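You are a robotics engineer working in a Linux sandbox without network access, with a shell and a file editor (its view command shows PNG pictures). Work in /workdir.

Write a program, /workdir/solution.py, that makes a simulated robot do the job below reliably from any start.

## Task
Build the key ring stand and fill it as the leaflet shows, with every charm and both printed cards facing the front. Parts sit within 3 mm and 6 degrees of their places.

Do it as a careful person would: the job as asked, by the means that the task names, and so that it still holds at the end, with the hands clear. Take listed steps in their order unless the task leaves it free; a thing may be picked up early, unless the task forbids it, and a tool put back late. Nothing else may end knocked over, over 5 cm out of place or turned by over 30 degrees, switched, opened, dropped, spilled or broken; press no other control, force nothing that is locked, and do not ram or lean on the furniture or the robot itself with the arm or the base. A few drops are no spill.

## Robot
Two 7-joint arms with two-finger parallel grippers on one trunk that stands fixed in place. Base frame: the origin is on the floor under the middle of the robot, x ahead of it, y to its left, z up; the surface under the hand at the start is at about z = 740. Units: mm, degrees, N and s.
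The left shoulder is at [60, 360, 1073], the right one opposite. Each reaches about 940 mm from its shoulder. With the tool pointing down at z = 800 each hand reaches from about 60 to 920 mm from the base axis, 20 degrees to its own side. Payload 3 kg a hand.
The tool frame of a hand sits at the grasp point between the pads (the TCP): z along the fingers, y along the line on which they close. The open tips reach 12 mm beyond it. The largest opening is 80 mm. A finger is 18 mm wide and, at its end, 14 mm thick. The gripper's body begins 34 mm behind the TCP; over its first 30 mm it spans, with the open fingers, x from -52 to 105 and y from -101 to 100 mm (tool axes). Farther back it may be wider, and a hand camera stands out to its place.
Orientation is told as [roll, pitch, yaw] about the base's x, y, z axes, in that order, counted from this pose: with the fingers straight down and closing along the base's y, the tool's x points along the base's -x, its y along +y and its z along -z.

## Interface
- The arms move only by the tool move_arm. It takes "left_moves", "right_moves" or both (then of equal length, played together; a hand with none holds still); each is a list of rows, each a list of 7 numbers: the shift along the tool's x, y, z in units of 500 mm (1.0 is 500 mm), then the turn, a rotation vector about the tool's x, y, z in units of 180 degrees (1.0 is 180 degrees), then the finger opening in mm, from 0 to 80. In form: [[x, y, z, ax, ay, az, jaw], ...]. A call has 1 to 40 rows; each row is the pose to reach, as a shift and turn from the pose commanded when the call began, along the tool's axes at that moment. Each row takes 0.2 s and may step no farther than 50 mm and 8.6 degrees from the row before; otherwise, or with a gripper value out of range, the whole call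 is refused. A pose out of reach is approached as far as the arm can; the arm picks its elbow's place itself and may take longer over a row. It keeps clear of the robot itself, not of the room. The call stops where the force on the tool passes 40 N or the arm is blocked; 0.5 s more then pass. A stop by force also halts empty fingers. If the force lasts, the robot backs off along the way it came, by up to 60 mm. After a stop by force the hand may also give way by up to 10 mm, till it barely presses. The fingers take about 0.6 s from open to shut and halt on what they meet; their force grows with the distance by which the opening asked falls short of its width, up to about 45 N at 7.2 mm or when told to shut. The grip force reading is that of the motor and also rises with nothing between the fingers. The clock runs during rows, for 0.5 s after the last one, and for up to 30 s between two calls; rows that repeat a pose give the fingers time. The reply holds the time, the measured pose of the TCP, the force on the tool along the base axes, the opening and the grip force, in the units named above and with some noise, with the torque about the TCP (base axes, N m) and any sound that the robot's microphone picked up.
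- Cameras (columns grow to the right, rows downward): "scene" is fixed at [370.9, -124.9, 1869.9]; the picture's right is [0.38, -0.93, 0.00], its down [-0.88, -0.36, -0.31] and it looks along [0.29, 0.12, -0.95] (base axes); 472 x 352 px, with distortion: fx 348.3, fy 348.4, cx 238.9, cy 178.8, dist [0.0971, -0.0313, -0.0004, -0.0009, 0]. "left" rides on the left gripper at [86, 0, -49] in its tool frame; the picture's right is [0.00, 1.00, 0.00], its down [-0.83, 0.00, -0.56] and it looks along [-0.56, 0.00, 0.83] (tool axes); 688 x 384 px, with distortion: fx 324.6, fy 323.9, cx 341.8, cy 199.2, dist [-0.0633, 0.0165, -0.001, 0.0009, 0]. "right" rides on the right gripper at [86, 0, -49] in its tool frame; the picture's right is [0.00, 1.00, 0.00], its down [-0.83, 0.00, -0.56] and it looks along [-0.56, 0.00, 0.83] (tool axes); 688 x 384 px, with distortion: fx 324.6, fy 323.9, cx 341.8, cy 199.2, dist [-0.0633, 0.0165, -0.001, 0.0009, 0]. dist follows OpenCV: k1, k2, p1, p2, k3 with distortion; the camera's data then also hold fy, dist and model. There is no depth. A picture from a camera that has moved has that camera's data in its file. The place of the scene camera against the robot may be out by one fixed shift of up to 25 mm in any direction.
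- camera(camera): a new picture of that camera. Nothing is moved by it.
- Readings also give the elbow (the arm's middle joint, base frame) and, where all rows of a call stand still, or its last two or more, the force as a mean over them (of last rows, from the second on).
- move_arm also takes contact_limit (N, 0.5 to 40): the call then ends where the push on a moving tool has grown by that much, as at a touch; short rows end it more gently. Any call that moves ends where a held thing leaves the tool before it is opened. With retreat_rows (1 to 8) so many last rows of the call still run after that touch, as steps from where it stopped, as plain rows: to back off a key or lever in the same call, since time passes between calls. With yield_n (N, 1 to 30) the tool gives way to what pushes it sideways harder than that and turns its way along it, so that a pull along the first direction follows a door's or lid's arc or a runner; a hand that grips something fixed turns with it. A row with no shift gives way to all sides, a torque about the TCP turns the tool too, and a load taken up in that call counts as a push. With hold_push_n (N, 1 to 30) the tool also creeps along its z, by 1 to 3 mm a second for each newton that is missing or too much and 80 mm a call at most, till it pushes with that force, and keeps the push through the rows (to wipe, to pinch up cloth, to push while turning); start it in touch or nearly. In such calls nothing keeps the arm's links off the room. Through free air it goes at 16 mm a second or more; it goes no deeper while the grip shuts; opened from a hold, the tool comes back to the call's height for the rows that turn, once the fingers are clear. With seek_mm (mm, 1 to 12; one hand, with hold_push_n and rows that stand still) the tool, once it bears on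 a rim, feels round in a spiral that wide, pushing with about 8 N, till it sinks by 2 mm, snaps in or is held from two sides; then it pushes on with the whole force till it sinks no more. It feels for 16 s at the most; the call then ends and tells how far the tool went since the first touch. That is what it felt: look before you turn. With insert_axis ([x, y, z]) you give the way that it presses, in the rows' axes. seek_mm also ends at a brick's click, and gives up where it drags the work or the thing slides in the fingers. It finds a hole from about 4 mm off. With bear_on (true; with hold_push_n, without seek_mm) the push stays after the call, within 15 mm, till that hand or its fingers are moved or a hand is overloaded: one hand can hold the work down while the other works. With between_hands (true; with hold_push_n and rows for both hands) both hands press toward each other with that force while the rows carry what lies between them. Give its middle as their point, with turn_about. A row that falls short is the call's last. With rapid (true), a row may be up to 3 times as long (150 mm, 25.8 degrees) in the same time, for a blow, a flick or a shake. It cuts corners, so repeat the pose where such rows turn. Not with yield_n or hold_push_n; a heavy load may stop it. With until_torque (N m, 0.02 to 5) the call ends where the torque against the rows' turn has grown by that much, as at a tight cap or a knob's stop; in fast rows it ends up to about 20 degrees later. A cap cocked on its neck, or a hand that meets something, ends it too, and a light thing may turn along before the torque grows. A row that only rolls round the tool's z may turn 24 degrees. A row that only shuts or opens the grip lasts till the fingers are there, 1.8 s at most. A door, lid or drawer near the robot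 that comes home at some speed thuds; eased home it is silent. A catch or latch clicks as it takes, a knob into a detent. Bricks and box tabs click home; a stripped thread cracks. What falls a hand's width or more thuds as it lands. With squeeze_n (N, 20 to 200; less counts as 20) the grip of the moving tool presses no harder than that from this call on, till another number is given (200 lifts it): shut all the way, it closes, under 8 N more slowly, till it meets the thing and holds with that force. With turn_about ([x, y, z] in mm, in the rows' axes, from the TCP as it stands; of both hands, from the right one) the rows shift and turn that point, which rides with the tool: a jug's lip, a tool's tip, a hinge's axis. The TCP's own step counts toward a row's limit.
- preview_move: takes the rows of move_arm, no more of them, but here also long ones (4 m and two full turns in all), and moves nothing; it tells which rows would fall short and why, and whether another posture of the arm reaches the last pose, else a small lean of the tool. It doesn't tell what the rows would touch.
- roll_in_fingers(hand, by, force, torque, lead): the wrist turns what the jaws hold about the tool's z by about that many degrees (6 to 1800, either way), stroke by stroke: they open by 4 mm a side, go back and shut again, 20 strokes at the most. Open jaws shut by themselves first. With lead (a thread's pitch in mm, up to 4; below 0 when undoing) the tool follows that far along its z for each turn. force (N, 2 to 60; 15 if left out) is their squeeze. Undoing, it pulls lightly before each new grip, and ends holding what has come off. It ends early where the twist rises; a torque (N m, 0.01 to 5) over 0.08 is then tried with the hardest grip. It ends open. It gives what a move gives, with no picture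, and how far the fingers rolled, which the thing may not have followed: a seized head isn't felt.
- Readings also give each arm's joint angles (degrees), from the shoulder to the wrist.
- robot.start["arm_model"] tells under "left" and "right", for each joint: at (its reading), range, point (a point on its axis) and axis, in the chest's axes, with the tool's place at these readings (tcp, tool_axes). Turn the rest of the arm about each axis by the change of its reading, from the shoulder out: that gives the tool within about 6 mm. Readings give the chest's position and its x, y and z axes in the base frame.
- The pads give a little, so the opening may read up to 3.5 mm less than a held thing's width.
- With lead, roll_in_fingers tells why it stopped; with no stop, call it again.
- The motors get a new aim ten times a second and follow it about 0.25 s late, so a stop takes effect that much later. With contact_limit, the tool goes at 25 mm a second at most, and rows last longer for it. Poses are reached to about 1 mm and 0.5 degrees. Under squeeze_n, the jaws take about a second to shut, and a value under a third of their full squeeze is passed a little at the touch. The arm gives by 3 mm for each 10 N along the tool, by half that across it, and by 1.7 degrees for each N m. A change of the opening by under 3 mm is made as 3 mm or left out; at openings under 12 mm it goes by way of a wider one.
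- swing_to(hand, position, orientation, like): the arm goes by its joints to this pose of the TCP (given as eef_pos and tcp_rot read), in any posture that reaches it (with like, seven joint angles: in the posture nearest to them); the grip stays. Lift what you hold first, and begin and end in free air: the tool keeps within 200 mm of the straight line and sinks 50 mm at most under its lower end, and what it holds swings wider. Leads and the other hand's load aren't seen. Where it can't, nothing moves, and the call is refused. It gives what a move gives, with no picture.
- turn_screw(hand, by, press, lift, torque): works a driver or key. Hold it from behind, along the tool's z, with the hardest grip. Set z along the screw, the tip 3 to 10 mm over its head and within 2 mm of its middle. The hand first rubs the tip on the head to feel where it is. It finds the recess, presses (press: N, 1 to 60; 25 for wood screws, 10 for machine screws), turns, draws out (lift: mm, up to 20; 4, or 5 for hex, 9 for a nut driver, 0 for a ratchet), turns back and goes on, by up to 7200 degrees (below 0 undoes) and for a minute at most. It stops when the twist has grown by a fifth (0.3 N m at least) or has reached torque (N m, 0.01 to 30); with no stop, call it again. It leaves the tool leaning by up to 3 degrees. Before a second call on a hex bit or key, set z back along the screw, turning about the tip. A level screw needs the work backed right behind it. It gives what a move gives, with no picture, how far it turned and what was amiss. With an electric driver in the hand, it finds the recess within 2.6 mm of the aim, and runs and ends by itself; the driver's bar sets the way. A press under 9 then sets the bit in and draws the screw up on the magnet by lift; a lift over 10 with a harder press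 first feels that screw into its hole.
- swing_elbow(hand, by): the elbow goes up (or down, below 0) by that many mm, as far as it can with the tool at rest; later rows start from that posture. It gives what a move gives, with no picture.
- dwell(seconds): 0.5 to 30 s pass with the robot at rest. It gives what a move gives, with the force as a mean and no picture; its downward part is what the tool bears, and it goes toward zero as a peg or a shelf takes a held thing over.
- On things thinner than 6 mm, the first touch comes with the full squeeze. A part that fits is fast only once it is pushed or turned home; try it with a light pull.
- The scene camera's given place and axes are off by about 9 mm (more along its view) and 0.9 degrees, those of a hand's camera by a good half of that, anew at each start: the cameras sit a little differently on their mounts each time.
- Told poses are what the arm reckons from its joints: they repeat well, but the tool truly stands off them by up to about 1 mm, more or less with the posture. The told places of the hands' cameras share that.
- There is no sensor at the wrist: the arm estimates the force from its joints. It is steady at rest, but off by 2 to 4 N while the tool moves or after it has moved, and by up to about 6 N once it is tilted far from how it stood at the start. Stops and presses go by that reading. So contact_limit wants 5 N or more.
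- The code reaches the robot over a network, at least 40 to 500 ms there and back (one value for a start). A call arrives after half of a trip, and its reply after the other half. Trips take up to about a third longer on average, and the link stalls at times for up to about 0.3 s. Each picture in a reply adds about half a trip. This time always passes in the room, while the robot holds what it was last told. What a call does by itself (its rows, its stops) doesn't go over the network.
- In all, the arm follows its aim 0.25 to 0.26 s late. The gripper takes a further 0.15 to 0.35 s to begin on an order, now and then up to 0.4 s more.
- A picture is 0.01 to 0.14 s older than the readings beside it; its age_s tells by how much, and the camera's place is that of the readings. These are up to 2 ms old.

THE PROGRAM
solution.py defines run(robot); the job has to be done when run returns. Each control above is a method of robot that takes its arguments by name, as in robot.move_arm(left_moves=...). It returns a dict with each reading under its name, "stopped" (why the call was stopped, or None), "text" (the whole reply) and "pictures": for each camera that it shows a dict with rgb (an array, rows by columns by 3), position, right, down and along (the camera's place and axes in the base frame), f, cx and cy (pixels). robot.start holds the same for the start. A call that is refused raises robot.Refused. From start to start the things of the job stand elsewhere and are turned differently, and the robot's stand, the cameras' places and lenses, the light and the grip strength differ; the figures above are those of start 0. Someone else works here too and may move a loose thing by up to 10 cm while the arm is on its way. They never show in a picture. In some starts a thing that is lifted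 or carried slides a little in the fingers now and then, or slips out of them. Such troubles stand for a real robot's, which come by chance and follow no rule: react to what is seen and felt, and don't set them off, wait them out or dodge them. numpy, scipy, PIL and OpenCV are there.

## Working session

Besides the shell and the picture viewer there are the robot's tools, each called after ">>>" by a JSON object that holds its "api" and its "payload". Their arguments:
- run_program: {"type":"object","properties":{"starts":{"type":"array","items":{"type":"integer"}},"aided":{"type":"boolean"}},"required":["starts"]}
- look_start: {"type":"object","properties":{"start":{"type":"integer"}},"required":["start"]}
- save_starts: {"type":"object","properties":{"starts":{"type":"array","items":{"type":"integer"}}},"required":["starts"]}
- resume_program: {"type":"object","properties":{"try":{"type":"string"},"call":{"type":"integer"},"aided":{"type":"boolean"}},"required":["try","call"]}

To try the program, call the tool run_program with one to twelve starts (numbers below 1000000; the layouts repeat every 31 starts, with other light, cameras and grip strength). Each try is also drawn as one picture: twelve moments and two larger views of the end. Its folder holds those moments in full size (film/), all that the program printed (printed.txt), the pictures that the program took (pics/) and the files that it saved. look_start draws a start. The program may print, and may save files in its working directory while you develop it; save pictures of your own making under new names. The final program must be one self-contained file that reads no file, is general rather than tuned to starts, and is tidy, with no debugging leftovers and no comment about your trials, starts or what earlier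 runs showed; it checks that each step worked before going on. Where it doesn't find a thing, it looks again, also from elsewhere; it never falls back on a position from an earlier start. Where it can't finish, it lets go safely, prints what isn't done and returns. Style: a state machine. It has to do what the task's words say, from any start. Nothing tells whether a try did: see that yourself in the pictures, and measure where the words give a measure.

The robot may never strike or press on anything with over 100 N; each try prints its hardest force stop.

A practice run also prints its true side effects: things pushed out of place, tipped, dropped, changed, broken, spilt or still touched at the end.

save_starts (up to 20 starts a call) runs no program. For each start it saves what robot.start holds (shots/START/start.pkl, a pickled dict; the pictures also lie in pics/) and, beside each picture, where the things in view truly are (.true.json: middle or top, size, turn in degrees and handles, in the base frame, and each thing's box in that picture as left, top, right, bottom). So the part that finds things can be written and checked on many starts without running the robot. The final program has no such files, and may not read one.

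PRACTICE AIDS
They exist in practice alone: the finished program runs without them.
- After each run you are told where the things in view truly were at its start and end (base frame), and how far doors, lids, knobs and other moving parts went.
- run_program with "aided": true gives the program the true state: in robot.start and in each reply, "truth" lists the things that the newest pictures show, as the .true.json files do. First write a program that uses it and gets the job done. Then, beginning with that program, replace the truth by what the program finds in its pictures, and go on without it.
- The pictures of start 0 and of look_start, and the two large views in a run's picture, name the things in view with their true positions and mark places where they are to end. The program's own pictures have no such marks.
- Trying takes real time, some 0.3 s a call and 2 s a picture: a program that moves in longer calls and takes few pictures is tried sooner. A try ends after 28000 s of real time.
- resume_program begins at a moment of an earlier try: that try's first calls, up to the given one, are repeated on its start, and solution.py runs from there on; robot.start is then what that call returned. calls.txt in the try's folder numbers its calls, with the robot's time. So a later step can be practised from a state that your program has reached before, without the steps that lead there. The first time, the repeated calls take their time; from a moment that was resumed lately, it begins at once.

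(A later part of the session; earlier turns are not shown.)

```bash
cd /workdir && cat src/f_arms.py
```

```text
# ---------------------------------------------------------------------------------------- arms

FAST, CAREFUL, SLOW, CREEP = 45.0, 20.0, 8.0, 2.5     # mm a row
ROW_TURN = 8.0                                        # degrees a row
ARM_SPAN, WRIST_BEHIND, WRIST_ASIDE = 719.0, 207.0, 88.0
WRIST_RANGE = (-200.0, 110.0)
WRIST_RADIUS, HAND_RADIUS = 106.0, 130.0              # with room to spare
REST_JOINTS = [0, -29, 0, 149, 0, 60, 0]
JOINT_RESERVE = [8, 8, 8, 8, 25, 8, 8]


class Trouble(Exception):
    """Something did not go as planned; the state machine decides what comes next."""


class Stopped(Trouble):
    """A move was cut short."""


class Arm:
    """One arm: its readings, the pose it was last told, and what it can reach."""

    def __init__(self, robot, side):
        start = robot.start
        self.robot, self.side, self.sign = robot, side, 1 if side == "left" else -1
        self.model = {key: np.array(value, float) for key, value in start["arm_model"][side].items()}
        self.chest = pose(*start["chest position"])
        self.shoulder = apply(self.chest, self.model["point"][1])
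        self.read(start)
        self.aim, self.jaw = self.pose, float(np.clip(self.gap, 0, 80))
        self.mount = inv(self.pose) @ told_pose(start["pictures"][side])
        self.grasp = Part("grasp", None, np.eye(4), self)     # carries the held part as it slides
        self.rest = tool(440, 345 * self.sign, 1060)
        self.wall = 530.0                                     # y of the wall at the table's left end
        self.jams = 0                                         # moves in a row that its posture did not allow

    def read(self, reply):
        self.pose = tool(*reply[f"{self.side}_eef_pos"], *reply[f"{self.side}_tcp_rot"])
        self.gap = reply[f"{self.side}_finger_gap"]
        self.force = np.array(reply[f"{self.side}_wrist_force"])
        self.joints = reply[f"{self.side}_joint angles"]

    def fingers(self):
        """Where the fingers may block a view."""
        return self.pose, [corners + [[-1.5], [1.5]] for corners in hand_boxes(self.gap)[:6]]

    def look(self, *watched):
        """Lets the arms come to rest and takes a picture; later moves count from where they truly stand."""
        reply = self.robot.dwell(seconds=0.5)
        for arm in (self, *watched):
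            arm.read(reply)
            arm.aim = arm.pose
        return Picture(self.robot.camera(camera=self.side)["pictures"][self.side], self, watched)

    def posed(self, angles):
        """The pose of the tool and the place of the elbow at these joint angles."""
        model, frames = self.model, [self.chest]
        turns = Rotation.from_rotvec(model["axis"] * (angles - model["at"])[:, None], degrees=True).as_matrix()
        for turn, point in zip(turns, model["point"]):
            frames.append(frames[-1] @ np.r_[np.c_[turn, point - turn @ point], [[0, 0, 0, 1]]])
        return frames[-1] @ frame_of(model["tcp"], *model["tool_axes"][1:]), apply(frames[3], model["point"][3])

    def posture(self, target, like=None):
        """Joint angles that reach the pose with the elbow up and off the wall, or None."""
        def misfit(angles):
            hand, elbow = self.posed(angles)
            return np.r_[to_vector(inv(target) @ hand) * [1, 1, 1, 3, 3, 3],
                         max(self.sign * elbow[1] - 330, 0) / 20, (angles - REST_JOINTS)[:6] / 50]

        low, high = self.model["range"].T + np.outer([1, -1], JOINT_RESERVE)
        upright = [*REST_JOINTS[:6], self.wrist_angle(target)]
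        reaching = [0, 35, 0, 120, 0, -10, -self.sign * heading(target @ DOWNWARD)]
        for start in (upright, reaching) if like is None else [like]:
            result = least_squares(misfit, np.clip(start, low + 1, high - 1), bounds=(low, high), max_nfev=40, ftol=1e-3)
            if np.abs(result.fun[:7]).max() < 1.5:
                return result.x
        return None

    def strain(self, first, second):
        """How near the elbow and the wrist come to their stops on a short way from one pose to another."""
        start = self.posture(first)
        end = None if start is None else self.posture(second, start)
        if end is None or np.abs(end - start).max() > 45:
            return np.inf
        elbow, wrist = np.abs([start, end]).max(0)[3:5]
        return max(elbow - 150, 0) / 4 + max(wrist - 110, 0) / 8

    def swing(self, target):
        """Goes to the pose by the joints; tells whether there is such a way."""
        turns = Rotation.from_matrix((target @ DOWNWARD)[:3, :3]).as_euler("xyz", degrees=True)
        posture = self.posture(target)
        if posture is None:
            return False
        try:
            reply = self.robot.swing_to(hand=self.side, position=target[:3, 3].tolist(),
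                                        orientation=turns.tolist(), like=posture.tolist())
        except self.robot.Refused:
            return False
        self.read(reply)
        self.aim, self.jams = self.pose, 0
        if reply["stopped"]:
            raise Stopped(reply["stopped"])
        return True

    def stretch_left(self, target):
        """By how many mm the arm could still stretch at this pose."""
        axis = target[:3, 2]
        away = target[:3, 3] - WRIST_BEHIND * axis - self.shoulder
        return ARM_SPAN - np.linalg.norm(away - WRIST_ASIDE * unit(away - (away @ axis) * axis))

    def wrist_angle(self, target):
        """About what the last joint reads at this pose, with the elbow up."""
        forearm = unit(target[:3, 3] - WRIST_BEHIND * target[:3, 2] - self.shoulder) - [0, 0, 0.55]
        x, y, _ = forearm @ target[:3, :3]
        return wrapped(45 - self.sign * np.degrees(np.arctan2(y, -x))) - 45

    def margin(self, target):
        """The stretch that is left, or a negative number where the wrist would be at its stop or at the wall."""
        free = WRIST_RANGE[0] < self.wrist_angle(target) < WRIST_RANGE[1] and self.wrist_from_wall(target) > 0
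        return self.stretch_left(target) if free else -100.0

    def wrist_from_wall(self, target):
        return self.wall - WRIST_RADIUS - target[1, 3] + WRIST_BEHIND * target[1, 2]

    def within_reach(self, target):
        """The pose itself, or one drawn toward the shoulder as far as is needed."""
        target = pose(y=min(self.wall - HAND_RADIUS - target[1, 3], self.wrist_from_wall(target), 0)) @ target
        inward = unit((self.shoulder - target[:3, 3]) * [1, 1, 0])
        while self.stretch_left(target) < 4 and (self.shoulder - target[:3, 3]) @ inward > 300:
            target = pose(*(3 * inward)) @ target
        return target

    def _coordinates(self, target):
        """Place, lean and twist of a pose, with the twist counted the way that the wrist can turn."""
        hinge = np.cross([0, 0, -1], target[:3, 2])
        lean = unit(hinge) * np.degrees(np.arctan2(np.linalg.norm(hinge), -target[2, 2]))
        twist = heading(from_vector(np.r_[0, 0, 0, -lean]) @ target @ DOWNWARD)
        dx, dy, _ = target[:3, 3] - self.shoulder
        rough = np.degrees(np.arctan2(dy, dx)) + self.sign * self.wrist_angle(target)
        return np.r_[target[:3, 3], lean[:2], rough + wrapped(twist - rough)]

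    def between(self, start, end, step):
        """Poses from start (not included) to end, a step apart, and half that at either end."""
        first, last = self._coordinates(start), self._coordinates(end)
        change = last - first
        if abs(wrapped(change[5])) < 40:
            change[5] = wrapped(change[5])
        turn = np.linalg.norm(change[3:5]) + abs(change[5])
        count = int(np.ceil(max(np.linalg.norm(change[:3]) / step, turn / ROW_TURN, 1e-3)))
        shares = np.r_[(np.arange(count) + 0.5) / count, 1] if count > 1 else [1]
        return [from_vector(np.r_[c[:5], 0]) @ tool(yaw=c[5]) for c in first + np.outer(shares, change)]

    def path(self, *legs):
        """The rows' poses for legs of (goal, step)."""
        poses = [self.aim]
        for goal, step in legs:
            poses += self.between(poses[-1], goal, step)
        return poses[1:]

    def move(self, *legs, jaw=None):
        self.jaw = self.jaw if jaw is None else jaw
        drive({self: self.path(*legs) or [self.aim]})


def drive(paths):
    """Plays the arms' paths together, and raises Stopped where they are not followed to the end."""
    robot, length = next(iter(paths)).robot, max(map(len, paths.values()))
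    for first in range(0, length, 40):
        moves, ends = {}, {}
        for arm, path in paths.items():
            targets = [path[min(k, len(path) - 1)] for k in range(first, min(first + 40, length))]
            steps = [to_vector(inv(arm.aim) @ target) / np.repeat([500, 180], 3) for target in targets]
            moves[f"{arm.side}_moves"] = [[*map(float, step), float(arm.jaw)] for step in steps]
            ends[arm] = targets[-1]
        reply = robot.move_arm(**moves)
        reason = reply["stopped"] or ("out of reach" if "out of reach" in reply["text"] else None)
        for arm in paths:
            arm.read(reply)
            arm.aim = arm.pose if reason else ends[arm]
            arm.jams = arm.jams + 1 if reason and ("reach" in reason or "blocked" in reason) else 0
        if reason:
            raise Stopped(reason)
```

```bash
cd /workdir && cat src/g_plans.py
```

```text
# ------------------------------------------------------------------------------------ planning

CARD_LEAN = 3.2                # key rings tip forward in their slots under the weight of the charm
HOVER = 16.0                   # height over the rim of a seat from which it is looked at
BITES = (7.0, 11.0)            # how far the finger tips may reach onto a fallen part
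GRAZE = 1.2                    # how much nearer than usual they may come to what it lies on
STEEPEST = 44                  # slant at which a card can still be pinched
KEPT, JUT = 9.0, 24.0          # how far the middle of a pushed card stays on the table, and how far the card juts out
LONGEST_PUSH = 130.0
FLOORS = (TABLE_Z, BOARD_Z, RACK_TOP - 13, RACK_TOP - 5, RACK_TOP, DECK_Z)
MEETING = pose(620, 0, 1110)   # where one hand takes a part from the other
STAND_OFF = 90.0               # how far from there each hand waits
OVER_LOW = 70.0                # height over a nearly level grip at which the hand turns
STAND_AT = np.array([660.0, 0.0])
RACK_TO_BOARD = pose(7.4, -300, BOARD_Z - RACK_TOP)
RACK_TO_TABLE = pose(-196.6, 310, TABLE_Z - RACK_TOP)


@dataclass(eq=False)
class Seat:
    """A place in the stand: the name of the part that belongs there, and what it sits on."""
    label: str
    wants: str
    local: np.ndarray
    host: "Seat" = None
    depth: float = SEAT_DEPTH
    drop: float = 0.0          # the last stretch, where the hand has no room and the part slides down alone
    by_way_of: "Seat" = None   # where the part can be set down to be gripped anew
    after: tuple = ()          # the seats that are to be filled first
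    part: Part = None
    put_off: bool = False

    @property
    def pose(self):
        return self.local if self.host is None else self.host.part.pose @ self.local


def halfway(seats):
    """The free places by way of which a part can get into these seats."""
    return [seat.by_way_of for seat in seats if seat.by_way_of and seat.by_way_of.part is None]


def leaflet(base):
    """The seats in the leaflet's order.

    The hand needs the room over the rows behind the one that it fills, and the sign leaves the inner
    back slots open from the side only; the outer slots of the middle row serve to change the grip.
    """
    def chained(first, seats):
        for earlier, later in itertools.pairwise([first, *((seat,) for seat in seats)]):
            later[0].after = earlier
        return seats

    floor = Seat("base", "base", None, part=base)
    uprights = (*(Seat(f"{name} side", "side", pose(0, y), floor) for name, y in (("right", -85), ("left", 85))),
                Seat("post", "post", pose(82, 0, -2), floor, depth=SEAT_DEPTH + 2))
    rails = [Seat(f"rail {row + 1}", "rail", pose(x, 0, top + 24), floor, depth=9) for row, (x, top) in enumerate(STEPS)]
    sign, price = Seat("sign", "sign", pose(z=176), uprights[2]), Seat("price card", "price card", pose(-88), floor, drop=6)
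    rings = []
    for inner, outer in (("red", "white"), ("blue", "yellow")):
        half = [Seat(f"{colour} key ring in row {row + 1}", colour, pose(0, COLUMNS[colour]), rails[row])
                for row, colour in ((0, outer), (0, inner), (1, inner), (2, inner), (2, outer), (1, outer))]
        for seat in half[2:5]:
            seat.by_way_of = half[5]
        rings += chained((price,), half)
    return [*uprights, *chained(uprights, [*rails, sign, price]), *sorted(rings, key=lambda seat: seat.host is not rails[0])]


@dataclass(eq=False)
class Grip:
    """A pose of the tool in a part's frame, the width of what it closes on, and how awkward it is."""
    pose: np.ndarray
    width: float
    cost: float


@dataclass
class Handling:
    """How a kind of part is held: as it is set in, and by which boxes, across which axes, when it has fallen."""
    shape: Shape
    thickness: float
    openings: tuple            # the usual one first
    poses: list                # of the tool, each with its cost
    holds: list
    turns: tuple = (0,)        # turns about z that leave it the same
    circles: tuple = (1.0, 1.7, 2.5)     # radii in which it is led round on a rim that it has met

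    @cached_property
    def grips(self):
        return [Grip(place, self.thickness, cost) for place, cost in self.poses]

    @cached_property
    def free_grips(self):
        """All the grips on its holds that keep the hand clear of the rest of it."""
        itself, grips = Solids([(np.eye(4), self.shape.bulk)]), []
        for corners, axis in self.holds:
            width, found = np.ptp(corners[:, axis]), list(grips_round(corners, axis))
            clear = np.min([room(itself, [backed_off(place, by) for place, _ in found], width + 3) for by in (0, 20)], 0)
            grips += [Grip(place, width, 4 * (1 - share) + np.linalg.norm(place[:3, 3] - self.shape.middle) / 60)
                      for (place, share), clearance in zip(found, clear) if clearance > 1.4]
        return grips


def grips_round(corners, axis):
    """Poses of the tool that close across one axis of a box, each with the share of the pads that lies on it."""
    half, closing = np.ptp(corners, axis=0) / 2, np.eye(3)[axis]
    pads = grid_probes(0, np.linspace(-8, 8, 7), [0], np.linspace(-6.5, 11.5, 10))[:, :3]
    for angle in range(0, 360, 15):
        frame = frame_of(corners.mean(0), closing, np.roll(closing, 1)) @ pose(pitch=angle)
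        x, z = frame[:3, 0], frame[:3, 2]
        span = np.abs(x) @ half
        for aside, bite in itertools.product(np.linspace(-span, span, 2 * int(span / 10) + 3)[1:-1], BITES):
            entry = np.max(-(half + np.sign(z) * aside * x) / (np.abs(z) + 1e-9))
            place = frame @ pose(aside, 0, entry + bite - 12)
            share = (np.abs(apply(place, pads) - corners.mean(0)) < half).all(1).mean()
            if share > 0.25:
                yield from ((place @ pose(yaw=turn), share) for turn in (0, 180))


def edge_grips(offsets, z):
    """Grips from above across a part's x, at these distances from its middle, the camera either way."""
    return [(tool(0, way * offset, z, yaw=yaw), cost + (0.3 if way * yaw > 0 else 0))
            for offset, cost in offsets for way in ((1, -1) if offset else (1,)) for yaw in (-90, 90)]


def leaning_grips(*variants):
    """Grips across a part's x with the wrist toward either end of it and the camera on top."""
    return [(tool(0, way * offset, z, pitch=lean, yaw=way * 90), cost)
            for offset, z, lean, cost in variants for way in (1, -1)]


HANDLING = {handling.shape: handling for handling in (
    Handling(SIDE, 9, (24,), [(tool(-2, 0, 40, pitch=-lean) @ pose(yaw=turn), abs(lean) / 10 + turn / 180)
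                              for lean in (0, 10, 20, 30, -10) for turn in (0, 180)],
             [*((corners, 1) for corners in SIDE.boxes[:4]), (box((24, 68), 4.5, (44, 70)), 0),
              (box((-26, -8), 4.5, (-SEAT_DEPTH, 42)), 2), (box((-74, -56), 4.5, (0, 14)), 2)]),
    Handling(POST, 16, (30,), [(tool(0, -25, 168, pitch=lean, yaw=90), abs(lean) / 10) for lean in (0, -10, -20, -30, 10)],
             [(POST.boxes[0], 0), (POST.boxes[0], 1), (POST.boxes[1], 0), (POST.boxes[1], 2)],
             turns=(0, 180), circles=(3.0, 4.5, 6.0)),
    Handling(RAIL, 26, (38, 31), [(grip, cost + extra) for z, extra in ((-6, 0), (1, 2)) for grip, cost
                                  in edge_grips([(0, 0), (30, 0.5), (55, 1), (80, 1.5), (104, 2), (112, 4)], z)],
             [(RAIL.boxes[0], 0), (RAIL.boxes[0], 2)], turns=(0, 180)),
    Handling(SIGN, 2, (14,), edge_grips([(0, 0), (20, 0.5), (40, 1)], 42)
             + leaning_grips((20, 40, 15, 1.5), (10, 40, 32, 2.5)), [(SIGN.boxes[0], 0)]),
    Handling(PRICE_CARD, 2, (14,), edge_grips([(0, 0), (15, 1)], 29)
             + leaning_grips((15, 27, 15, 1.5), (18, 25, 30, 2.5)), [(PRICE_CARD.boxes[0], 0)]),
    Handling(KEY_RING, 2, (14,), edge_grips([(0, 0), (11, 0.5)], 52.5) + leaning_grips((27, 39, 70, 2)),
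             [(KEY_RING.boxes[0], 0), (KEY_RING.bulk[1], 1)]))}


@dataclass
class Plan:
    """One errand: an arm takes a part by a grip, then sets it in a seat or drags its carrier along."""
    arm: Arm
    part: Part
    grip: Grip
    opening: float
    turn: float = 0.0
    seat: Seat = None
    drag: list = None
    sweep: tuple = ()          # the poses by which the hand stands up a card that it has pinched at a slant
    attempts: int = 0
    examined: bool = False

    @property
    def handling(self):
        return HANDLING[self.part.shape]

    @property
    def hold(self):
        """The pose of the tool in the part's frame as it is before the turn."""
        return pose(yaw=self.turn) @ self.grip.pose

    @property
    def taking(self):
        return self.sweep[-1] if self.sweep else self.part.upright @ self.hold

    @property
    def entry(self):
        return self.sweep[0] if self.sweep else self.taking

    @property
    def key(self):
        return self.arm, self.part, self.grip, self.turn

    def stations(self):
        """The poses that the hand has to reach with open and with shut fingers."""
        opened, shut = [], []
        if not self.part.held:
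            opened += [backed_off(self.entry, by) for by in (GRAZE if self.sweep else 0, 15, 30)]
            shut += [*self.sweep[2::2], raised(self.taking, SEAT_DEPTH + HOVER)]
        if self.seat:
            seated = raised(self.seat.pose @ self.grip.pose, self.seat.drop)
            opened += [seated, backed_off(seated, 15)]
            shut += [raised(seated, self.seat.depth + HOVER)]
        return opened, shut


class Push(Plan):
    """An errand without a grip: the finger tips slide a card along, by the poses of the sweep."""

    def stations(self):
        return [raised(self.sweep[0], by) for by in (15, 30)], [raised(place, 3) for place in self.sweep]


def lies_low(target):
    """Whether the tool is so nearly level that the wrist has to roll over."""
    return bool(target[2, 2] > -0.3 or (target[2, 2] > -0.75 and target[0, 2] > 0.3))


def backed_off(target, by):
    return target @ pose(z=-by)


def obstacles(parts, *without):
    return Solids([(part.pose, part.shape.bulk) for part in parts if not any(part.rides_on(other) for other in without)])


def room(solids, targets, gap, load=()):
    """The clearance of the hand, and of the (pose in the hand, boxes) of its load, at each pose."""
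    bodies = [(np.eye(4), hand_boxes(gap)), *load]
    hands = Solids([(target @ local, boxes) for target in targets for local, boxes in bodies])
    return hands.clearances(solids).reshape(len(targets), -1).min(1)


def merit(clearance, margin, cost):
    """How good a plan is; minus infinity where it cannot be done."""
    if clearance < 1.5 or margin < 3:
        return -np.inf
    return min(clearance, 6) + min(margin, 18) / 4 - cost


def best_plan(parts, options, failed):
    """The best of the (plan, cost) options that can be done, or None; those that have failed come last."""
    best, best_merit, solids = None, -np.inf, cache(lambda part: obstacles(parts, part))
    for plan, cost in options:
        opened, shut = plan.stations()
        margin = min(plan.arm.margin(target) for target in opened + shut)
        cost += np.linalg.norm(opened[0][:2, 3] - plan.arm.shoulder[:2]) / 1000 + 5 * failed.count(plan.key)
        if merit(np.inf, margin, cost) > best_merit:
            clearance = min(*room(solids(plan.part), opened, plan.opening), *room(solids(plan.part), shut, plan.grip.width))
            if plan.part.fallen and merit(clearance, margin, cost) > best_merit:
                cost += plan.arm.strain(raised(opened[-1], OVER_LOW), opened[0])
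            if merit(clearance, margin, cost) > best_merit:
                best, best_merit = plan, merit(clearance, margin, cost)
    return best


def transfers(arms, offered, seats):
    """The options for bringing one of the offered parts into one of the seats by a usual grip."""
    for part in offered:
        handling = HANDLING[part.shape]
        for arm, seat, (rank, opening), turn, grip in itertools.product(
                arms, seats, enumerate(handling.openings), handling.turns, handling.grips):
            yield Plan(arm, part, grip, opening, turn, seat), grip.cost + 5 * rank


def pick_ups(arms, parts, part):
    """The options for taking a fallen part by any grip at all."""
    solids = obstacles(parts, part)
    for grip in HANDLING[part.shape].free_grips:
        taking = part.pose @ grip.pose
        if taking[2, 2] < 0.3 and room(solids, [taking], grip.width + 5)[0] > 1.5:
            for arm, (spare, cost) in itertools.product(arms, ((12, 0), (6, 1))):
                yield Plan(arm, part, grip, grip.width + spare), grip.cost + cost + tilt(taking @ DOWNWARD) / 45


def scoops(arms, parts, card):
    """The options for a card that lies too flat: its edge is pinched at a slant, and it swings into line as that rises."""
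    corners, solids = card.shape.boxes[0], obstacles(parts, card)
    half, up = np.ptp(corners, axis=0) / 2, np.sign(card.pose[2, 0]) * np.eye(3)[0]
    for outward in (*np.eye(3)[1:], *-np.eye(3)[1:]):
        edge = frame_of(corners.mean(0) + outward * half - up, up, -outward)
        length, span = 2 * np.abs(outward) @ half, np.abs(edge[:3, 0]) @ half - 8
        lying = card.pose @ edge
        askew = np.degrees(np.arcsin(lying[2, 0]))
        for slant, aside, twist, turn in itertools.product(
                (20, 30, 38, STEEPEST), np.linspace(-span, span, 7), np.array([0, -18, 18]) - askew, (0, 180)):
            def gap(lifted, bite):
                angle = np.radians(slant - lifted)
                return bite * np.tan(angle) + 2 / np.cos(angle)

            def hand(lifted, bite):
                return (lying @ pose(z=length, roll=lifted) @ pose(aside, 0, -length, roll=slant - lifted)
                        @ pose(0, gap(lifted, bite) / 2, pitch=twist) @ pose(z=bite - 12, yaw=turn))

            bite = next((bite for bite in (7, 5.5, 4, 3, 2) if hand(0, bite)[2, 2] < -0.4
                         and room(solids, [backed_off(hand(0, bite), GRAZE)], gap(0, bite) + 10)[0] > 1.5), None)
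            if bite:
                sweep = tuple(hand(lifted, bite) for lifted in np.linspace(0, slant, slant // 8 + 2))
                grip = Grip(edge @ pose(aside, 1, pitch=twist) @ pose(z=bite - 12, yaw=turn), 2, 0)
                cost = 16 / bite + (slant / 30) ** 2 + abs(aside) / span + abs(twist) / 12 + length / 60
                yield from ((Plan(arm, card, grip, gap(0, bite) + 10, sweep=sweep), cost) for arm in arms)


def slides(card, solids, rack, edge):
    """Direction, length and cost of the ways by which a card gets to the table's front edge, or to a free lane there.

    On the rack it keeps to its trough and stops as it tips over the end; from on top, it then leans there.
    """
    (front, right, low), (back, left, high) = Solids([(raised(card.pose, 1.5), card.shape.bulk)]).bounds()
    to_go, lane = min(card.middle[0] - KEPT, front + JUT) - edge, box((edge, back), (right - 6, left + 6), (low, high))
    x, y, z = apply(inv(rack.pose), card.middle)
    on_rack = abs(x) < RACK_ROWS[-1] and abs(y) < RACK_END and z > -13
    for angle in heading(rack.pose) + np.array([-90, 90]) if on_rack else (0, -20, 20, -45, 45, -70, 70, -90, 90):
        way = -pose(yaw=angle)[:3, 0]
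        tipping = RACK_END + 5 - y * np.sign(way[1]) if on_rack else ENDLESS
        lengths = np.arange(0, min(max(to_go, 1) / max(-way[0], 0.01), 600), 2.0)
        shifts, rests = [pose(*(length * way)) for length in lengths], to_go + lengths * way[0]
        slid = Solids([(raised(shift @ card.pose, 1.5), card.shape.bulk) for shift in shifts])
        clearances = slid.clearances(solids).reshape(len(shifts), -1).min(1)
        free = np.logical_and.accumulate(clearances > min(clearances[0], 0) - 2)
        leads_on = (rests < 3) | (Solids([(shift, [lane]) for shift in shifts]).clearances(solids) > 0)
        leads_on |= (lengths > tipping + 12) & (z > -3)
        costs = np.where(free & leads_on, rests / 40 + lengths / 200 + (rests >= 3), np.inf)
        if costs.argmin() > 1:
            yield angle, min(lengths[costs.argmin()], tipping, LONGEST_PUSH), costs.min()


def pushes(arms, parts, card, rack, edge):
    """The options for pushing a card with the finger tips, which should meet it on both sides of its middle."""
    itself, behind = Solids([(card.pose, card.shape.bulk)]), np.arange(100, 0, -1.5)
    rim, (low, high) = apply(card.pose, card.shape.points), np.array(itself.bounds())[:, 2]
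    for (angle, length, cost), floor, (yaw, gap), (roll, pitch), aside in itertools.product(
            slides(card, obstacles(parts, card), rack, edge), [floor for floor in FLOORS if low - 6 < floor < high - 1],
            ((0, 16), (180, 16), (0, 0), (180, 0), (90, 0), (-90, 0)),
            ((0, 0), (0, -10), (10, -10), (-10, -10), (0, -20), (0, -30)), (0, -8, 8)):
        way, across = -pose(yaw=angle)[:3, 0], pose(yaw=angle)[:3, 1]
        hand, fingers = pose(roll=roll, pitch=pitch) @ tool(yaw=angle + yaw), hand_boxes(gap)[:6]
        hand = pose(*(card.middle + aside * across - 12 * hand[:3, 2])[:2],
                    floor - Solids([(hand, fingers)]).bounds()[0][2]) @ hand
        met = Solids([(raised(pose(*(-100 * way)) @ hand, 1), fingers)]).hide(rim, card.middle - ENDLESS * way)
        met = (rim[met] - card.middle)[(rim[met] - card.middle) @ way < 0] @ across
        if len(met) and min(met.max(), -met.min()) > 2:
            coming = Solids([(pose(*(-by * way)) @ raised(hand, up), fingers) for by in behind for up in (1, 8, 16)])
            touch = behind[(coming.clearances(itself).reshape(len(behind), -1).min(1) < 0).argmax()]
            sweep = [pose(*((by - touch) * way)) @ hand for by in np.linspace(-7, length, 10)]
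            cost += 20 / min(met.max(), -met.min()) + max(floor - low, 0) / 4 + np.hypot(roll * 3, pitch) / 15
            yield from ((Push(arm, card, Grip(np.eye(4), gap, 0), gap, sweep=sweep), cost) for arm in arms)


def settings(plan, seats):
    """The options for setting a held part in by the grip that it is held with, if that is like a usual one."""
    held = inv(plan.part.pose) @ plan.arm.pose
    for seat, turn in itertools.product(seats, plan.handling.turns):
        grip = Grip(pose(yaw=-turn) @ held, plan.grip.width, 0)
        unlike = min(angle_between(grip.pose, usual.pose) for usual in plan.handling.grips)
        if unlike < 32:
            yield Plan(plan.arm, plan.part, grip, plan.handling.openings[0], turn, seat), unlike / 10


def leaves_room(hold, opening, other):
    """The clearance between a hand that comes or goes at this pose and the other plan's hand."""
    others = Solids([(other.hold, hand_boxes(gap)) for gap in (other.grip.width, other.opening)])
    return room(others, [backed_off(hold, by) for by in (0, 25, 50)], opening).min()


def plan_hand_over(giving, arms, parts, seats, failed):
    """The other hand's grip on a held part: one to set it in with, or else one that leaves room for that."""
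    def apart(plan):
        return min(leaves_room(plan.hold, plan.opening, giving), leaves_room(giving.hold, giving.opening, plan))

    part, taker = giving.part, next(arm for arm in arms if arm is not giving.arm)
    options = [(plan, cost + 40 / apart(plan)) for plan, cost in transfers([taker], [part], seats) if apart(plan) > 8]
    direct = best_plan(parts, options, failed)
    final = direct or best_plan(parts, transfers(arms, [part], seats), failed)
    if direct or not final:
        return direct
    best, best_merit = None, -np.inf
    for grip in giving.handling.free_grips:
        plan = Plan(taker, part, grip, grip.width + 12)
        cost = grip.cost + 5 * failed.count(plan.key)
        if 6 - cost > best_merit:
            value = merit(min(apart(plan), leaves_room(plan.hold, plan.opening, final)) / 5, 3, cost + 0.75)
            best, best_merit = (plan, value) if value > best_merit else (best, best_merit)
    return best


def meetings(giving, taking):
    """Poses of a part in which both hands can hold it, each from its own side; the easiest first."""
    left, right = sorted((giving, taking), key=lambda plan: -plan.arm.sign)
    wrists, middle = [backed_off(plan.hold, WRIST_BEHIND)[:3, 3] for plan in (left, right)], (left.hold + right.hold)[:3, 3] / 2
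    between = frame_of(middle, wrists[0] - wrists[1], (wrists[0] + wrists[1]) / 2 - middle + [1e-3, 2e-3, 3e-3])
    found = []
    for pitch, yaw in itertools.product(range(-180, 180, 20), (0, -20, 20)):
        place = MEETING @ pose(yaw=yaw) @ pose(pitch=pitch) @ inv(between)
        hands = [(plan.arm, place @ backed_off(plan.hold, by)) for plan in (left, right) for by in (0, STAND_OFF)]
        if all(arm.margin(hand) > 10 and hand[0, 2] > -0.3 and hand[2, 2] < 0.3 for arm, hand in hands):
            found.append((sum(hand[2, 2] - hand[0, 2] for arm, hand in hands) + abs(yaw) / 40, place, hands))
    for _, place, hands in sorted(found, key=lambda entry: entry[0]):
        postures = [arm.posture(hand) for arm, hand in hands]
        if all(posture is not None and posture[5] > 20 for posture in postures):
            yield place


def plan_drag(arms, parts, handles, ways):
    """The grip on one of the handles with which their carrier gets farthest along one of the ways."""
    best, best_merit = None, -np.inf
    for part, way in itertools.product(handles, ways):
        handling, carrier = HANDLING[part.shape], part.root
        opening = handling.openings[0]
        standing, passed = obstacles(parts, part), obstacles(parts, carrier)
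        for arm, grip in itertools.product(arms, handling.grips):
            taking = part.upright @ grip.pose
            targets = [place @ inv(carrier.pose) @ taking for place in way]
            able = np.array([arm.margin(target) for target in targets]) > 5
            able &= np.abs(np.diff([arm.wrist_angle(target) for target in [taking, *targets]])) < 90
            count = np.cumprod(able).sum()
            if count and arm.margin(taking) > 5:
                count = np.cumprod(room(passed, targets[:count], opening) > 5).sum()
                value = merit(room(standing, [taking], opening)[0], arm.margin(backed_off(taking, 30)), grip.cost)
                value -= len(way) - count + 10 * (count < len(way))
                if count and value > best_merit:
                    best, best_merit = Plan(arm, part, grip, opening, drag=way[:count]), value
    return best


def level_way(*stations):
    """Level poses a short step apart through stations of (x, y, yaw)."""
    way = []
    for start, end in itertools.pairwise(np.array(stations, float)):
        count = int(np.ceil(max(np.linalg.norm(end[:2] - start[:2]) / 10, abs(end[2] - start[2]) / 4)))
        way += [pose(x, y, DECK_Z, yaw=yaw) for x, y, yaw in np.linspace(start, end, count + 1)[1:]]
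    return way


def crowding(base, parts, places, wanted):
    """For each place of the base, how badly it falls short of the wanted distance from other things."""
    others = Solids([(part.pose, part.shape.bulk) for part in parts
                     if not part.rides_on(base) and part.shape not in GROUND])
    return np.maximum(wanted - Solids([(place, BASE.boxes) for place in places]).clearances(others), 0) ** 2


def overhang(board, places):
    """For each place of the base, how far its feet come too near the front or back edge of the board."""
    feet = np.array([apply(inv(board.pose) @ place, BASE_FEET)[:, 0] for place in places])
    return np.maximum(np.abs(feet).max(1) + 10 - BOARD.boxes[0][1, 0], 0)


def building_site(base, board, parts, arm):
    """A free spot for the base, facing the robot, where the arm that brings the key rings reaches all of it."""
    spots = np.array(list(itertools.product(STAND_AT[0] + np.arange(0, 90, 5.0), np.arange(-110, 40, 5.0))))
    places = [pose(x, y, DECK_Z) for x, y in spots]
    farthest = tool(0, COLUMNS["white"] - 11, 140, yaw=-90)
    shortfall = np.maximum([15 - arm.margin(place @ farthest) for place in places], 0)
    cost = crowding(base, parts, places, 22) / 3 + np.linalg.norm((spots - STAND_AT) * [1.5, 1], axis=1)
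    return spots[(cost + 5 * shortfall + 3 * overhang(board, places)).argmin()]


def ways_to_site(base, board, parts, site):
    """The clearest way there: slide to a spot, turn on it, slide on; either way round if that is close."""
    def trouble(places):
        return crowding(base, parts, places, 10) + overhang(board, places) ** 2

    start, yaw = base.pose[:2, 3], heading(base.pose)
    spots = [start, site, *itertools.product(np.arange(680, 800, 10.0), np.arange(-110, 50, 8.0))]
    options = []
    for first in [yaw] + ([yaw - 360 * np.sign(yaw)] if abs(yaw) > 150 else []):
        turns = [pose(z=DECK_Z, yaw=angle) for angle in np.linspace(first, 0, 16)]
        turning = trouble([pose(*spot) @ turn for spot in spots for turn in turns])
        detours = [np.linalg.norm(spot - start) + np.linalg.norm(spot - site) for spot in np.array(spots)]
        promising = np.argsort(turning.reshape(len(spots), -1).sum(1) + detours)[:8]
        ways = [level_way((*start, first), (*spots[k], first), (*spots[k], 0), (*site, 0)) for k in promising]
        options.append(min(ways, key=lambda way: trouble(way).sum() + 5 * len(way)))
    return options


def plan_route(arm, parts, goal, gap):
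    """Legs that take the hand and its load to the goal over everything, no higher than need be."""
    held = [part for part in parts if part.rides_on(arm)]
    load = [(inv(arm.pose) @ part.pose, part.shape.bulk) for part in held]
    solids, start = obstacles(parts, arm), arm.aim
    ends = room(solids, [start, goal], gap, load)
    best, best_slack = None, -np.inf
    for rise in (None, 0, 20, 40, 65, 90, 120, 150, 185, 220, 260):
        corners = [] if rise is None else [
            arm.within_reach(raised(end, max(start[2, 3], goal[2, 3]) + rise - end[2, 3])) for end in (start, goal)]
        samples = [target for a, b in itertools.pairwise([start, *corners, goal]) for target in arm.between(a, b, 12)]
        gone = np.array([[np.linalg.norm((target - end)[:3, 3]) for end in (start, goal)] for target in samples])
        needed = np.minimum((ends - 1.5 + 0.2 * np.maximum(gone - 20, 0)).min(1), 20)
        slack = (room(solids, samples, gap, load) - needed).min()
        if slack > best_slack + 0.5 or slack >= 0:
            best, best_slack = corners, slack
        if slack >= 0:
            break
    corners = [corner for corner in best if min(np.linalg.norm(corner - end) for end in (start, goal)) > 0.5]
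    return [(corner, FAST) for corner in corners] + [(goal, FAST)]
```

```bash
cd /workdir && sed -n 1,400p src/j_job.py
```

```text
# --------------------------------------------------------------------------- the state machine

LOOSE = [3, 3, 0.7, 0.15, 0.15, 1.0]             # doubts: mm along and degrees about x, y, z
FIXED = [4, 0.01, 0.01, 0.01, 0.01, 0.3]
ON_AN_EDGE = [2, 3, 1, 0.5, 2, 1]
IN_SEAT = [0.8, 0.8, 0.5, 0.3, 0.5, 0.3]
ASKEW = [1.5, 1.5, 3, 2, 2, 1]
IN_FINGERS = [0.6, 0.3, 0.6, 0.15, 0.3, 0.15]
SLID = [4, 0.3, 4, 0.15, 3, 0.15]
CAMERA = [4, 4, 8, 0.5, 0.5, 0.5]
WELL_SEEN, IN_PLACE, SEATED = 0.65, 0.78, 0.55   # share of the edges that a good fit meets: afar, near by, in the stand
MOST_SETBACKS, MOST_DRAGS, MOST_PUSHES = 12, 10, 20
SEARCH_SPOTS = np.array(list(itertools.product((600.0, 780.0), np.arange(-400, 401, 160.0))))
ALOFT = 1050.0                                   # over this height a hand is clear of everything
EMPTY = 0.25                                     # opening of shut fingers that hold nothing


class State(Enum):
    SURVEY = "survey"
    CHOOSE = "choose"
    TAKE = "take"
    DRAG = "drag"
    HOIST = "hoist"
    SET_IN = "set_in"
    CHECK = "check"
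    RETREAT = "retreat"
    SEARCH = "search"
    RECOVER = "recover"
    PUSH = "push"
    PICK_UP = "pick_up"
    EXAMINE = "examine"
    REGRIP = "regrip"
    HAND_OVER = "hand_over"
    INSPECT = "inspect"
    FINISH = "finish"


def lean_of(part):
    return CARD_LEAN if part.shape is KEY_RING else 0


def resting_height(part):
    return BOARD_Z - min(low[2] for low, _ in part.shape.bulk)


def levelled(part, place=None):
    """The pose of a part that stands flat on the board at this place, or at its own."""
    place = part.pose if place is None else place
    return pose(*place[:2, 3], resting_height(part), yaw=heading(place))


class Job:
    """Each state is a method that does one step and names the next state."""

    def __init__(self, robot):
        self.arms = self.left, self.right = Arm(robot, "left"), Arm(robot, "right")
        self.refusal = robot.Refused
        self.parts, self.seats = [], []
        self.missing, self.just_found, self.failed = [], [], []
        self.rack_drawn = False
        self.base = self.rack = self.board = self.table = self.site = self.plan = self.relay = None
        self.setbacks = self.drags = self.pushes = 0

    def run(self):
        state = State.SURVEY
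        while state is not None:
            try:
                state = getattr(self, state.value)()
            except (Trouble, self.refusal) as trouble:
                state = self.after_trouble(state, trouble)

    def after_trouble(self, state, trouble):
        """A held part gets a second try and is then put back; an empty hand draws back and plans anew."""
        print(f"{state.value}: {trouble}")
        self.setbacks += 1
        plan = self.plan
        if state is State.FINISH:
            return None
        if state is State.SURVEY:
            return State.SURVEY if self.setbacks < 4 else State.FINISH
        if state in (State.CHOOSE, State.INSPECT) or self.setbacks > MOST_SETBACKS:
            return State.FINISH
        if state in (State.CHECK, State.RECOVER):
            return state
        if not plan.part.held:
            self.failed.append(plan.key)
            plan.part.misses += state is State.PICK_UP
            return State.CHOOSE if state is State.RETREAT else State.RETREAT
        if plan.arm.gap < EMPTY:
            return State.RECOVER
        plan.attempts += 1
        if state in (State.PICK_UP, State.EXAMINE, State.REGRIP, State.HAND_OVER):
            return State.REGRIP if plan.attempts < 5 else State.FINISH
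        if plan.attempts == 1 and plan.part.shape in CARDS:
            return State.EXAMINE
        if plan.attempts == 2:
            self.failed.append(plan.key)
            plan.seat = plan.part.origin
        return State.SET_IN if plan.attempts < 5 else State.FINISH

    # ---- getting about

    def travel(self, arm, goal, jaw=None):
        """Brings the arm to the goal, with the other one out of its way."""
        holding = self.held_by(arm) is not None
        self.park(self.other(arm))
        if arm.jams > 1 or (not holding and (abs(arm.joints[2]) > 33 or lies_low(arm.aim) or lies_low(goal))):
            self.park(arm)
        if not holding and lies_low(goal) and not arm.swing(raised(goal, OVER_LOW)):
            raise Trouble("the hand cannot get down so low")
        arm.move(*plan_route(arm, self.parts, goal, arm.gap if holding else max(arm.gap, jaw or 0)), jaw=jaw)

    def rise(self, arm):
        """Brings the arm up into free air; from an awkward posture it goes by the joints."""
        if arm.aim[2, 3] > ALOFT:
            return
        low = lies_low(arm.aim)
        if low and arm.jams < 2:
            arm.move((raised(arm.aim, OVER_LOW), CAREFUL))
        if not ((low or arm.jams > 1) and arm.swing(arm.rest)):
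            arm.move(*plan_route(arm, self.parts, tool(640, 240 * arm.sign, ALOFT + 10), arm.gap))

    def park(self, arm):
        """Going by the joints also undoes the elbow's creeping sideways as the wrist turns to and fro."""
        if distance_between(arm.aim, arm.rest) > 20:
            self.rise(arm)
            if not arm.swing(arm.rest):
                arm.move((arm.rest, FAST))

    def other(self, arm):
        return self.right if arm is self.left else self.left

    def held_by(self, arm):
        return next((part for part in self.parts if part.carrier is arm.grasp), None)

    def family(self, part):
        return [other for other in self.parts if other.rides_on(part)]

    # ---- measuring

    def add(self, *arguments, **named):
        self.parts.append(Part(*arguments, **named))
        return self.parts[-1]

    def measure(self, picture, root):
        """Fits a loose thing and what stands on it anew; tells whether it is still about where it was."""
        before = root.local
        if root.shape is RAIL and tilt(before) > 4:
            doubt = ON_AN_EDGE
        else:
            doubt, root.local = LOOSE, levelled(root)
        fit([picture], self.parts, {root: doubt})
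        enough = IN_PLACE - (0.15 if root in self.just_found else 0)
        self.just_found = []
        if support([picture], self.parts, self.family(root), play=1.0) >= enough:
            return True
        root.local = before
        self.missing = [part for part in self.loose() if part.shape is root.shape]
        return False

    def loose(self):
        """The things on the board that are still needed."""
        return [part for part in self.parts
                if part.carrier is None and not part.fallen and (part.shape in (BASE, RAIL) or len(self.family(part)) > 1)]

    def refit(self, picture, part, near, far):
        """Fits a part that has some play, near where it was and farther off; returns how good either fit is.

        The second one is kept only if it is plainly the better.
        """
        before, qualities, places = part.local, [], []
        seen = self.family(part) if part.shape is None else [part]
        for doubt, search in ((near, False), (far, True)):
            part.local = before
            fit([picture], self.parts, {part: doubt}, search=search)
            qualities.append(support([picture], self.parts, seen))
            places.append(part.local)
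        part.local = places[qualities[1] > qualities[0] + 0.15]
        return qualities

    def seen_pose(self, picture, part):
        """Where one picture shows a part that stands in a seat, and how well."""
        nominal = part.local
        quality = max(self.refit(picture, part, IN_SEAT, ASKEW))
        seen, part.local = part.pose, nominal
        return seen, quality

    def locate(self, pictures, part, region, last_known=False):
        """Searches the region for a missing thing, perhaps at its last place first; tells whether it was found."""
        others = [other.pose for other in self.parts if other.shape is part.shape and other not in self.missing]
        before = part.local

        def free(place):
            return not any((np.abs((inv(other) @ place)[:2, 3]) < (20, 200)).all() for other in others)

        def trials():
            if last_known:
                yield levelled(part), IN_PLACE
            for guess in candidates(pictures, PATTERNS[part.shape], region, 5):
                yield guess, WELL_SEEN

        for guess, enough in trials():
            if free(guess) and settle(pictures, self.parts, part, guess) >= enough and free(part.pose):
                self.missing.remove(part)
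                return True
        part.local = before
        return False

    # ---- states

    def survey(self):
        """Looks over the table, calibrates both cameras on the kit, and finds every part."""
        pictures = {arm: [] for arm in self.arms}
        shift = (0, 35, -35)[self.setbacks % 3]
        for x, aside, z, yaw in ((540, 270, 1040, 0), (690, 175, 1010, 50), (690, 175, 1010, -20),
                                 (690, 175, 1010, -90), (690, 175, 1010, -160)):
            paths = {}
            for arm in self.arms:
                goal, arm.jaw = tool(x + shift, aside * arm.sign - 25, z - shift / 2, yaw=yaw * arm.sign), 14
                paths[arm] = arm.path((goal, FAST)) + [goal]
            drive(paths)
            for arm in self.arms:
                pictures[arm].append(arm.look())
        self.parts = []
        self.base = self.add("base", BASE, np.eye(4))
        guess = candidates(sum(pictures.values(), []), PATTERNS[BASE], KIT_AREA, 1)[0]
        for arm in self.arms:
            self.base.local = guess
            fit(pictures[arm], self.parts, {self.base: [4, 4, 0.3, 0.05, 0.05, 1.5]}, CAMERA)
        if settle(pictures[self.right], self.parts, self.base, self.base.local) < WELL_SEEN:
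            raise Trouble("the base is not to be seen")
        self.find_kit(pictures)
        for arm in self.arms:
            roots = {part: LOOSE for part in self.parts if part.shape in (BASE, HOLDER, RACK)}
            for root in roots:
                root.local = levelled(root)
            if overhang(self.board, [self.base.pose])[0] > 16:
                roots[self.base] = ASKEW
            fit(pictures[arm], self.parts, roots, CAMERA, search=False)
        self.tell_colours(pictures[self.left])
        self.table = self.add("table", TABLE, RACK_TO_TABLE @ pose(*self.rack.pose[:3, 3]))
        fit(pictures[self.left], self.parts, {self.table: FIXED, self.board: LOOSE})
        self.left.wall = self.table.pose[1, 3]
        self.site = building_site(self.base, self.board, self.parts, self.left)
        self.seats = leaflet(self.base)
        return State.CHOOSE

    def find_kit(self, pictures):
        holder = self.add("parts holder", HOLDER, np.eye(4))
        for y in (90, 20):
            self.add("side", SIDE, pose(0, y), holder)
        self.add("post", POST, pose(0, -60, yaw=90), holder)
        self.rack = self.add("card rack", RACK, np.eye(4))
        cards = [("sign", SIGN, 0), ("price card", PRICE_CARD, 0)] + 12 * [("key ring", KEY_RING, CARD_LEAN)]
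        for (name, shape, lean), (x, y, _) in zip(cards, RACK_SLOTS):
            self.add(name, shape, pose(x, y, 2), self.rack, lean)
        self.missing = [holder, self.rack, *(self.add("rail", RAIL, np.eye(4)) for _ in STEPS)]
        for part in list(self.missing):
            order = self.arms if part is self.rack else self.arms[::-1]
            if not any(self.locate(pictures[arm], part, KIT_AREA) for arm in order):
                raise Trouble(f"the {part.name} is not to be seen")
        self.board = self.add("board", BOARD, levelled(self.rack) @ RACK_TO_BOARD)

    def tell_colours(self, pictures):
        """Names each key ring after the colour of its card; there are three of each."""
        rings = [part for part in self.parts if part.shape is KEY_RING]
        colours = [face_colour(pictures, self.parts, ring) for ring in rings]
        if any(colour is None for colour in colours):
            raise Trouble("not every key ring is to be seen")
        names = [name for name in CARD_COLOURS for _ in STEPS]
        misfit = np.linalg.norm(np.array(colours)[:, None] - [CARD_COLOURS[name] for name in names], axis=2)
        for ring, index in zip(rings, linear_sum_assignment(misfit ** 2)[1]):
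            ring.name = names[index]

    def due(self):
        """The empty seats that wait for no other."""
        return [seat for seat in self.seats
                if seat.part is None and all(earlier.part or earlier.put_off for earlier in seat.after)]

    def choose(self):
        """Picks the next errand; a card that cannot be had for now is put off."""
        due = self.due()
        if not due:
            return State.INSPECT
        if self.base_is_caught():
            due = [min(due, key=lambda seat: seat.pose[0, 3] if seat.wants == "side" else np.inf)]
        self.plan = next(filter(None, self.plans(due)), None)
        if self.plan is None:
            seat = next((seat for seat in due if not seat.put_off), due[0])
            if seat.put_off or seat.wants in ("side", "post", "rail"):
                raise Trouble(f"no way to put in the {seat.label}")
            print(f"the {seat.label} has to wait")
            seat.put_off = True
            return State.CHOOSE
        if not self.plan.part.fallen:
            return State.TAKE
        if self.plan.part not in self.just_found:
            return State.RECOVER
        return State.PUSH if isinstance(self.plan, Push) else State.PICK_UP

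    def plans(self, due):
        """Plans for the next errand, the most direct kind first; None where there is none of a kind."""
        def best(options):
            return best_plan(self.parts, options, self.failed)

        def rescues(parts):
            for part in parts:
                yield best(transfers(self.arms, [part], [seat for seat in due if seat.wants == part.name]))
                yield best(pick_ups(self.arms, self.parts, part))
                yield part.shape in CARDS and best(scoops(self.arms, self.parts, part))

        offered = {seat: self.offered_for(seat) for seat in due}
        tidy = {seat: [part for part in parts if not part.fallen] for seat, parts in offered.items()}
        fallen = [part for part in self.parts if part.fallen and any(part in parts for parts in offered.values())]
        yield len(self.family(self.base)) == 2 and self.plan_for_base(4, 10)
        yield from rescues(part for part in fallen if part.misses < 2)
        for name, seat in {seat.wants: seat for seat in due}.items():
            yield best(transfers(self.arms, tidy[seat], [seat for seat in due if seat.wants == name]))
            yield best(transfers(self.arms, [part for part in tidy[seat] if part.root is not self.base], halfway([seat])))
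        yield any(tidy.values()) and (self.plan_for_base(2.5, 6) or self.plan_for_rack(sum(tidy.values(), [])))
        yield from (best(transfers(self.arms, parts, [None])) for parts in tidy.values())
        if self.pushes < MOST_PUSHES:
            yield from (best(pushes(self.arms, self.parts, part, self.rack, self.table.pose[0, 3]))
                        for part in fallen if part.shape in CARDS)
        yield from rescues(part for part in fallen if part.misses >= 2)

    def base_is_caught(self):
        return overhang(self.board, [self.base.pose])[0] > 16 and self.base.pose[0, 3] < self.site[0] - 12

    def plan_for_base(self, degrees, distance):
        """With a side or a rail for a handle, the base is turned to face the robot and drawn near."""
        (x, y), yaw = self.base.pose[:2, 3], heading(self.base.pose)
        if self.drags >= MOST_DRAGS or (abs(yaw) < degrees and np.linalg.norm(self.site - (x, y)) < distance):
            return None
        self.drags += 1
        ways = ([level_way((x, y, yaw), (x + 40, y, yaw))] if self.base_is_caught() else
                ways_to_site(self.base, self.board, self.parts, self.site))
        handles = [part for part in self.family(self.base) if part.shape in (SIDE, RAIL)]
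        return plan_drag(self.arms, self.parts, handles, ways)

    def offered_for(self, seat):
        """The parts that could go into a seat; one that waits in the stand for a new grip comes first."""
        seated = [other.part for other in self.seats]
        offered = [part for part in self.parts if part.name == seat.wants and part not in seated]
        return [part for part in offered if part.root is self.base] or offered

    def plan_for_rack(self, wanted):
        """A rack with a card that is out of reach is drawn a little nearer by a card in its middle."""
        if self.rack_drawn or not any(part.root is self.rack for part in wanted):
            return None
        self.rack_drawn = True
        x, y = self.rack.pose[:2, 3]
        yaw = heading(self.rack.pose)
        cards = sorted(self.family(self.rack)[1:], key=lambda card: abs(card.local[1, 3]) + card.local[0, 3] / 10)
        return plan_drag(self.arms, self.parts, cards[:2], [level_way((x, y, yaw), (x - 35, y, yaw))])

    def take(self):
        """Looks at the part from close by, grips it and, unless it is a handle, lifts it out."""
        plan = self.plan
        arm, part, planned = plan.arm, plan.part, plan.taking
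        self.travel(arm, backed_off(planned, 30), jaw=plan.opening)
        picture = arm.look()
        if not self.measure(picture, part.root):
            return State.SEARCH
        if distance_between(plan.taking, planned) > 5 or angle_between(plan.taking, planned) > 3:
            return State.CHOOSE
        target = plan.taking
        firm = part if part.shape in (SIDE, POST, RAIL) else part.carrier
        if firm.carrier is not None:
            target = self.seen_pose(picture, firm)[0] @ inv(firm.pose) @ target
        part.origin = self.place_of(part)
        self.close_on(plan, target)
        if plan.drag:
            return State.HOIST if part.root is self.base and self.base_is_caught() else State.DRAG
        self.book(plan, target)
        arm.move((raised(target, SEAT_DEPTH + HOVER), SLOW))
        return State.SET_IN if plan.seat else State.REGRIP

    def close_on(self, plan, target):
        arm, play = plan.arm, 1.35 + plan.part.fallen * plan.grip.width / 4
        entry = plan.entry if plan.sweep else target
        arm.move((backed_off(entry, 20), CAREFUL), (entry, SLOW))
        arm.move(jaw=0)
        if plan.sweep:
            arm.move(*((place, CREEP) for place in plan.sweep[1:]), (raised(target, 4), CREEP))
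        if arm.gap < EMPTY or abs(arm.gap + 0.65 - plan.grip.width) > play:
            raise Trouble(f"the fingers did not close on the {plan.part.name}")

    def book(self, plan, target):
        """From now on the part counts as held by the plan's arm, whose fingers have shut near the target."""
        local = inv(plan.grip.pose)
        local[[0, 2], 3] += (inv(plan.arm.pose) @ target)[[0, 2], 3]
        plan.arm.grasp.local = np.eye(4)
        plan.part.put(local, plan.arm.grasp)
        self.plan = replace(plan, turn=0)

    def place_of(self, part):
        """A seat that stands for the place where a part is now."""
        label = f"{part.name} in its former place"
        if part.carrier is None:
```

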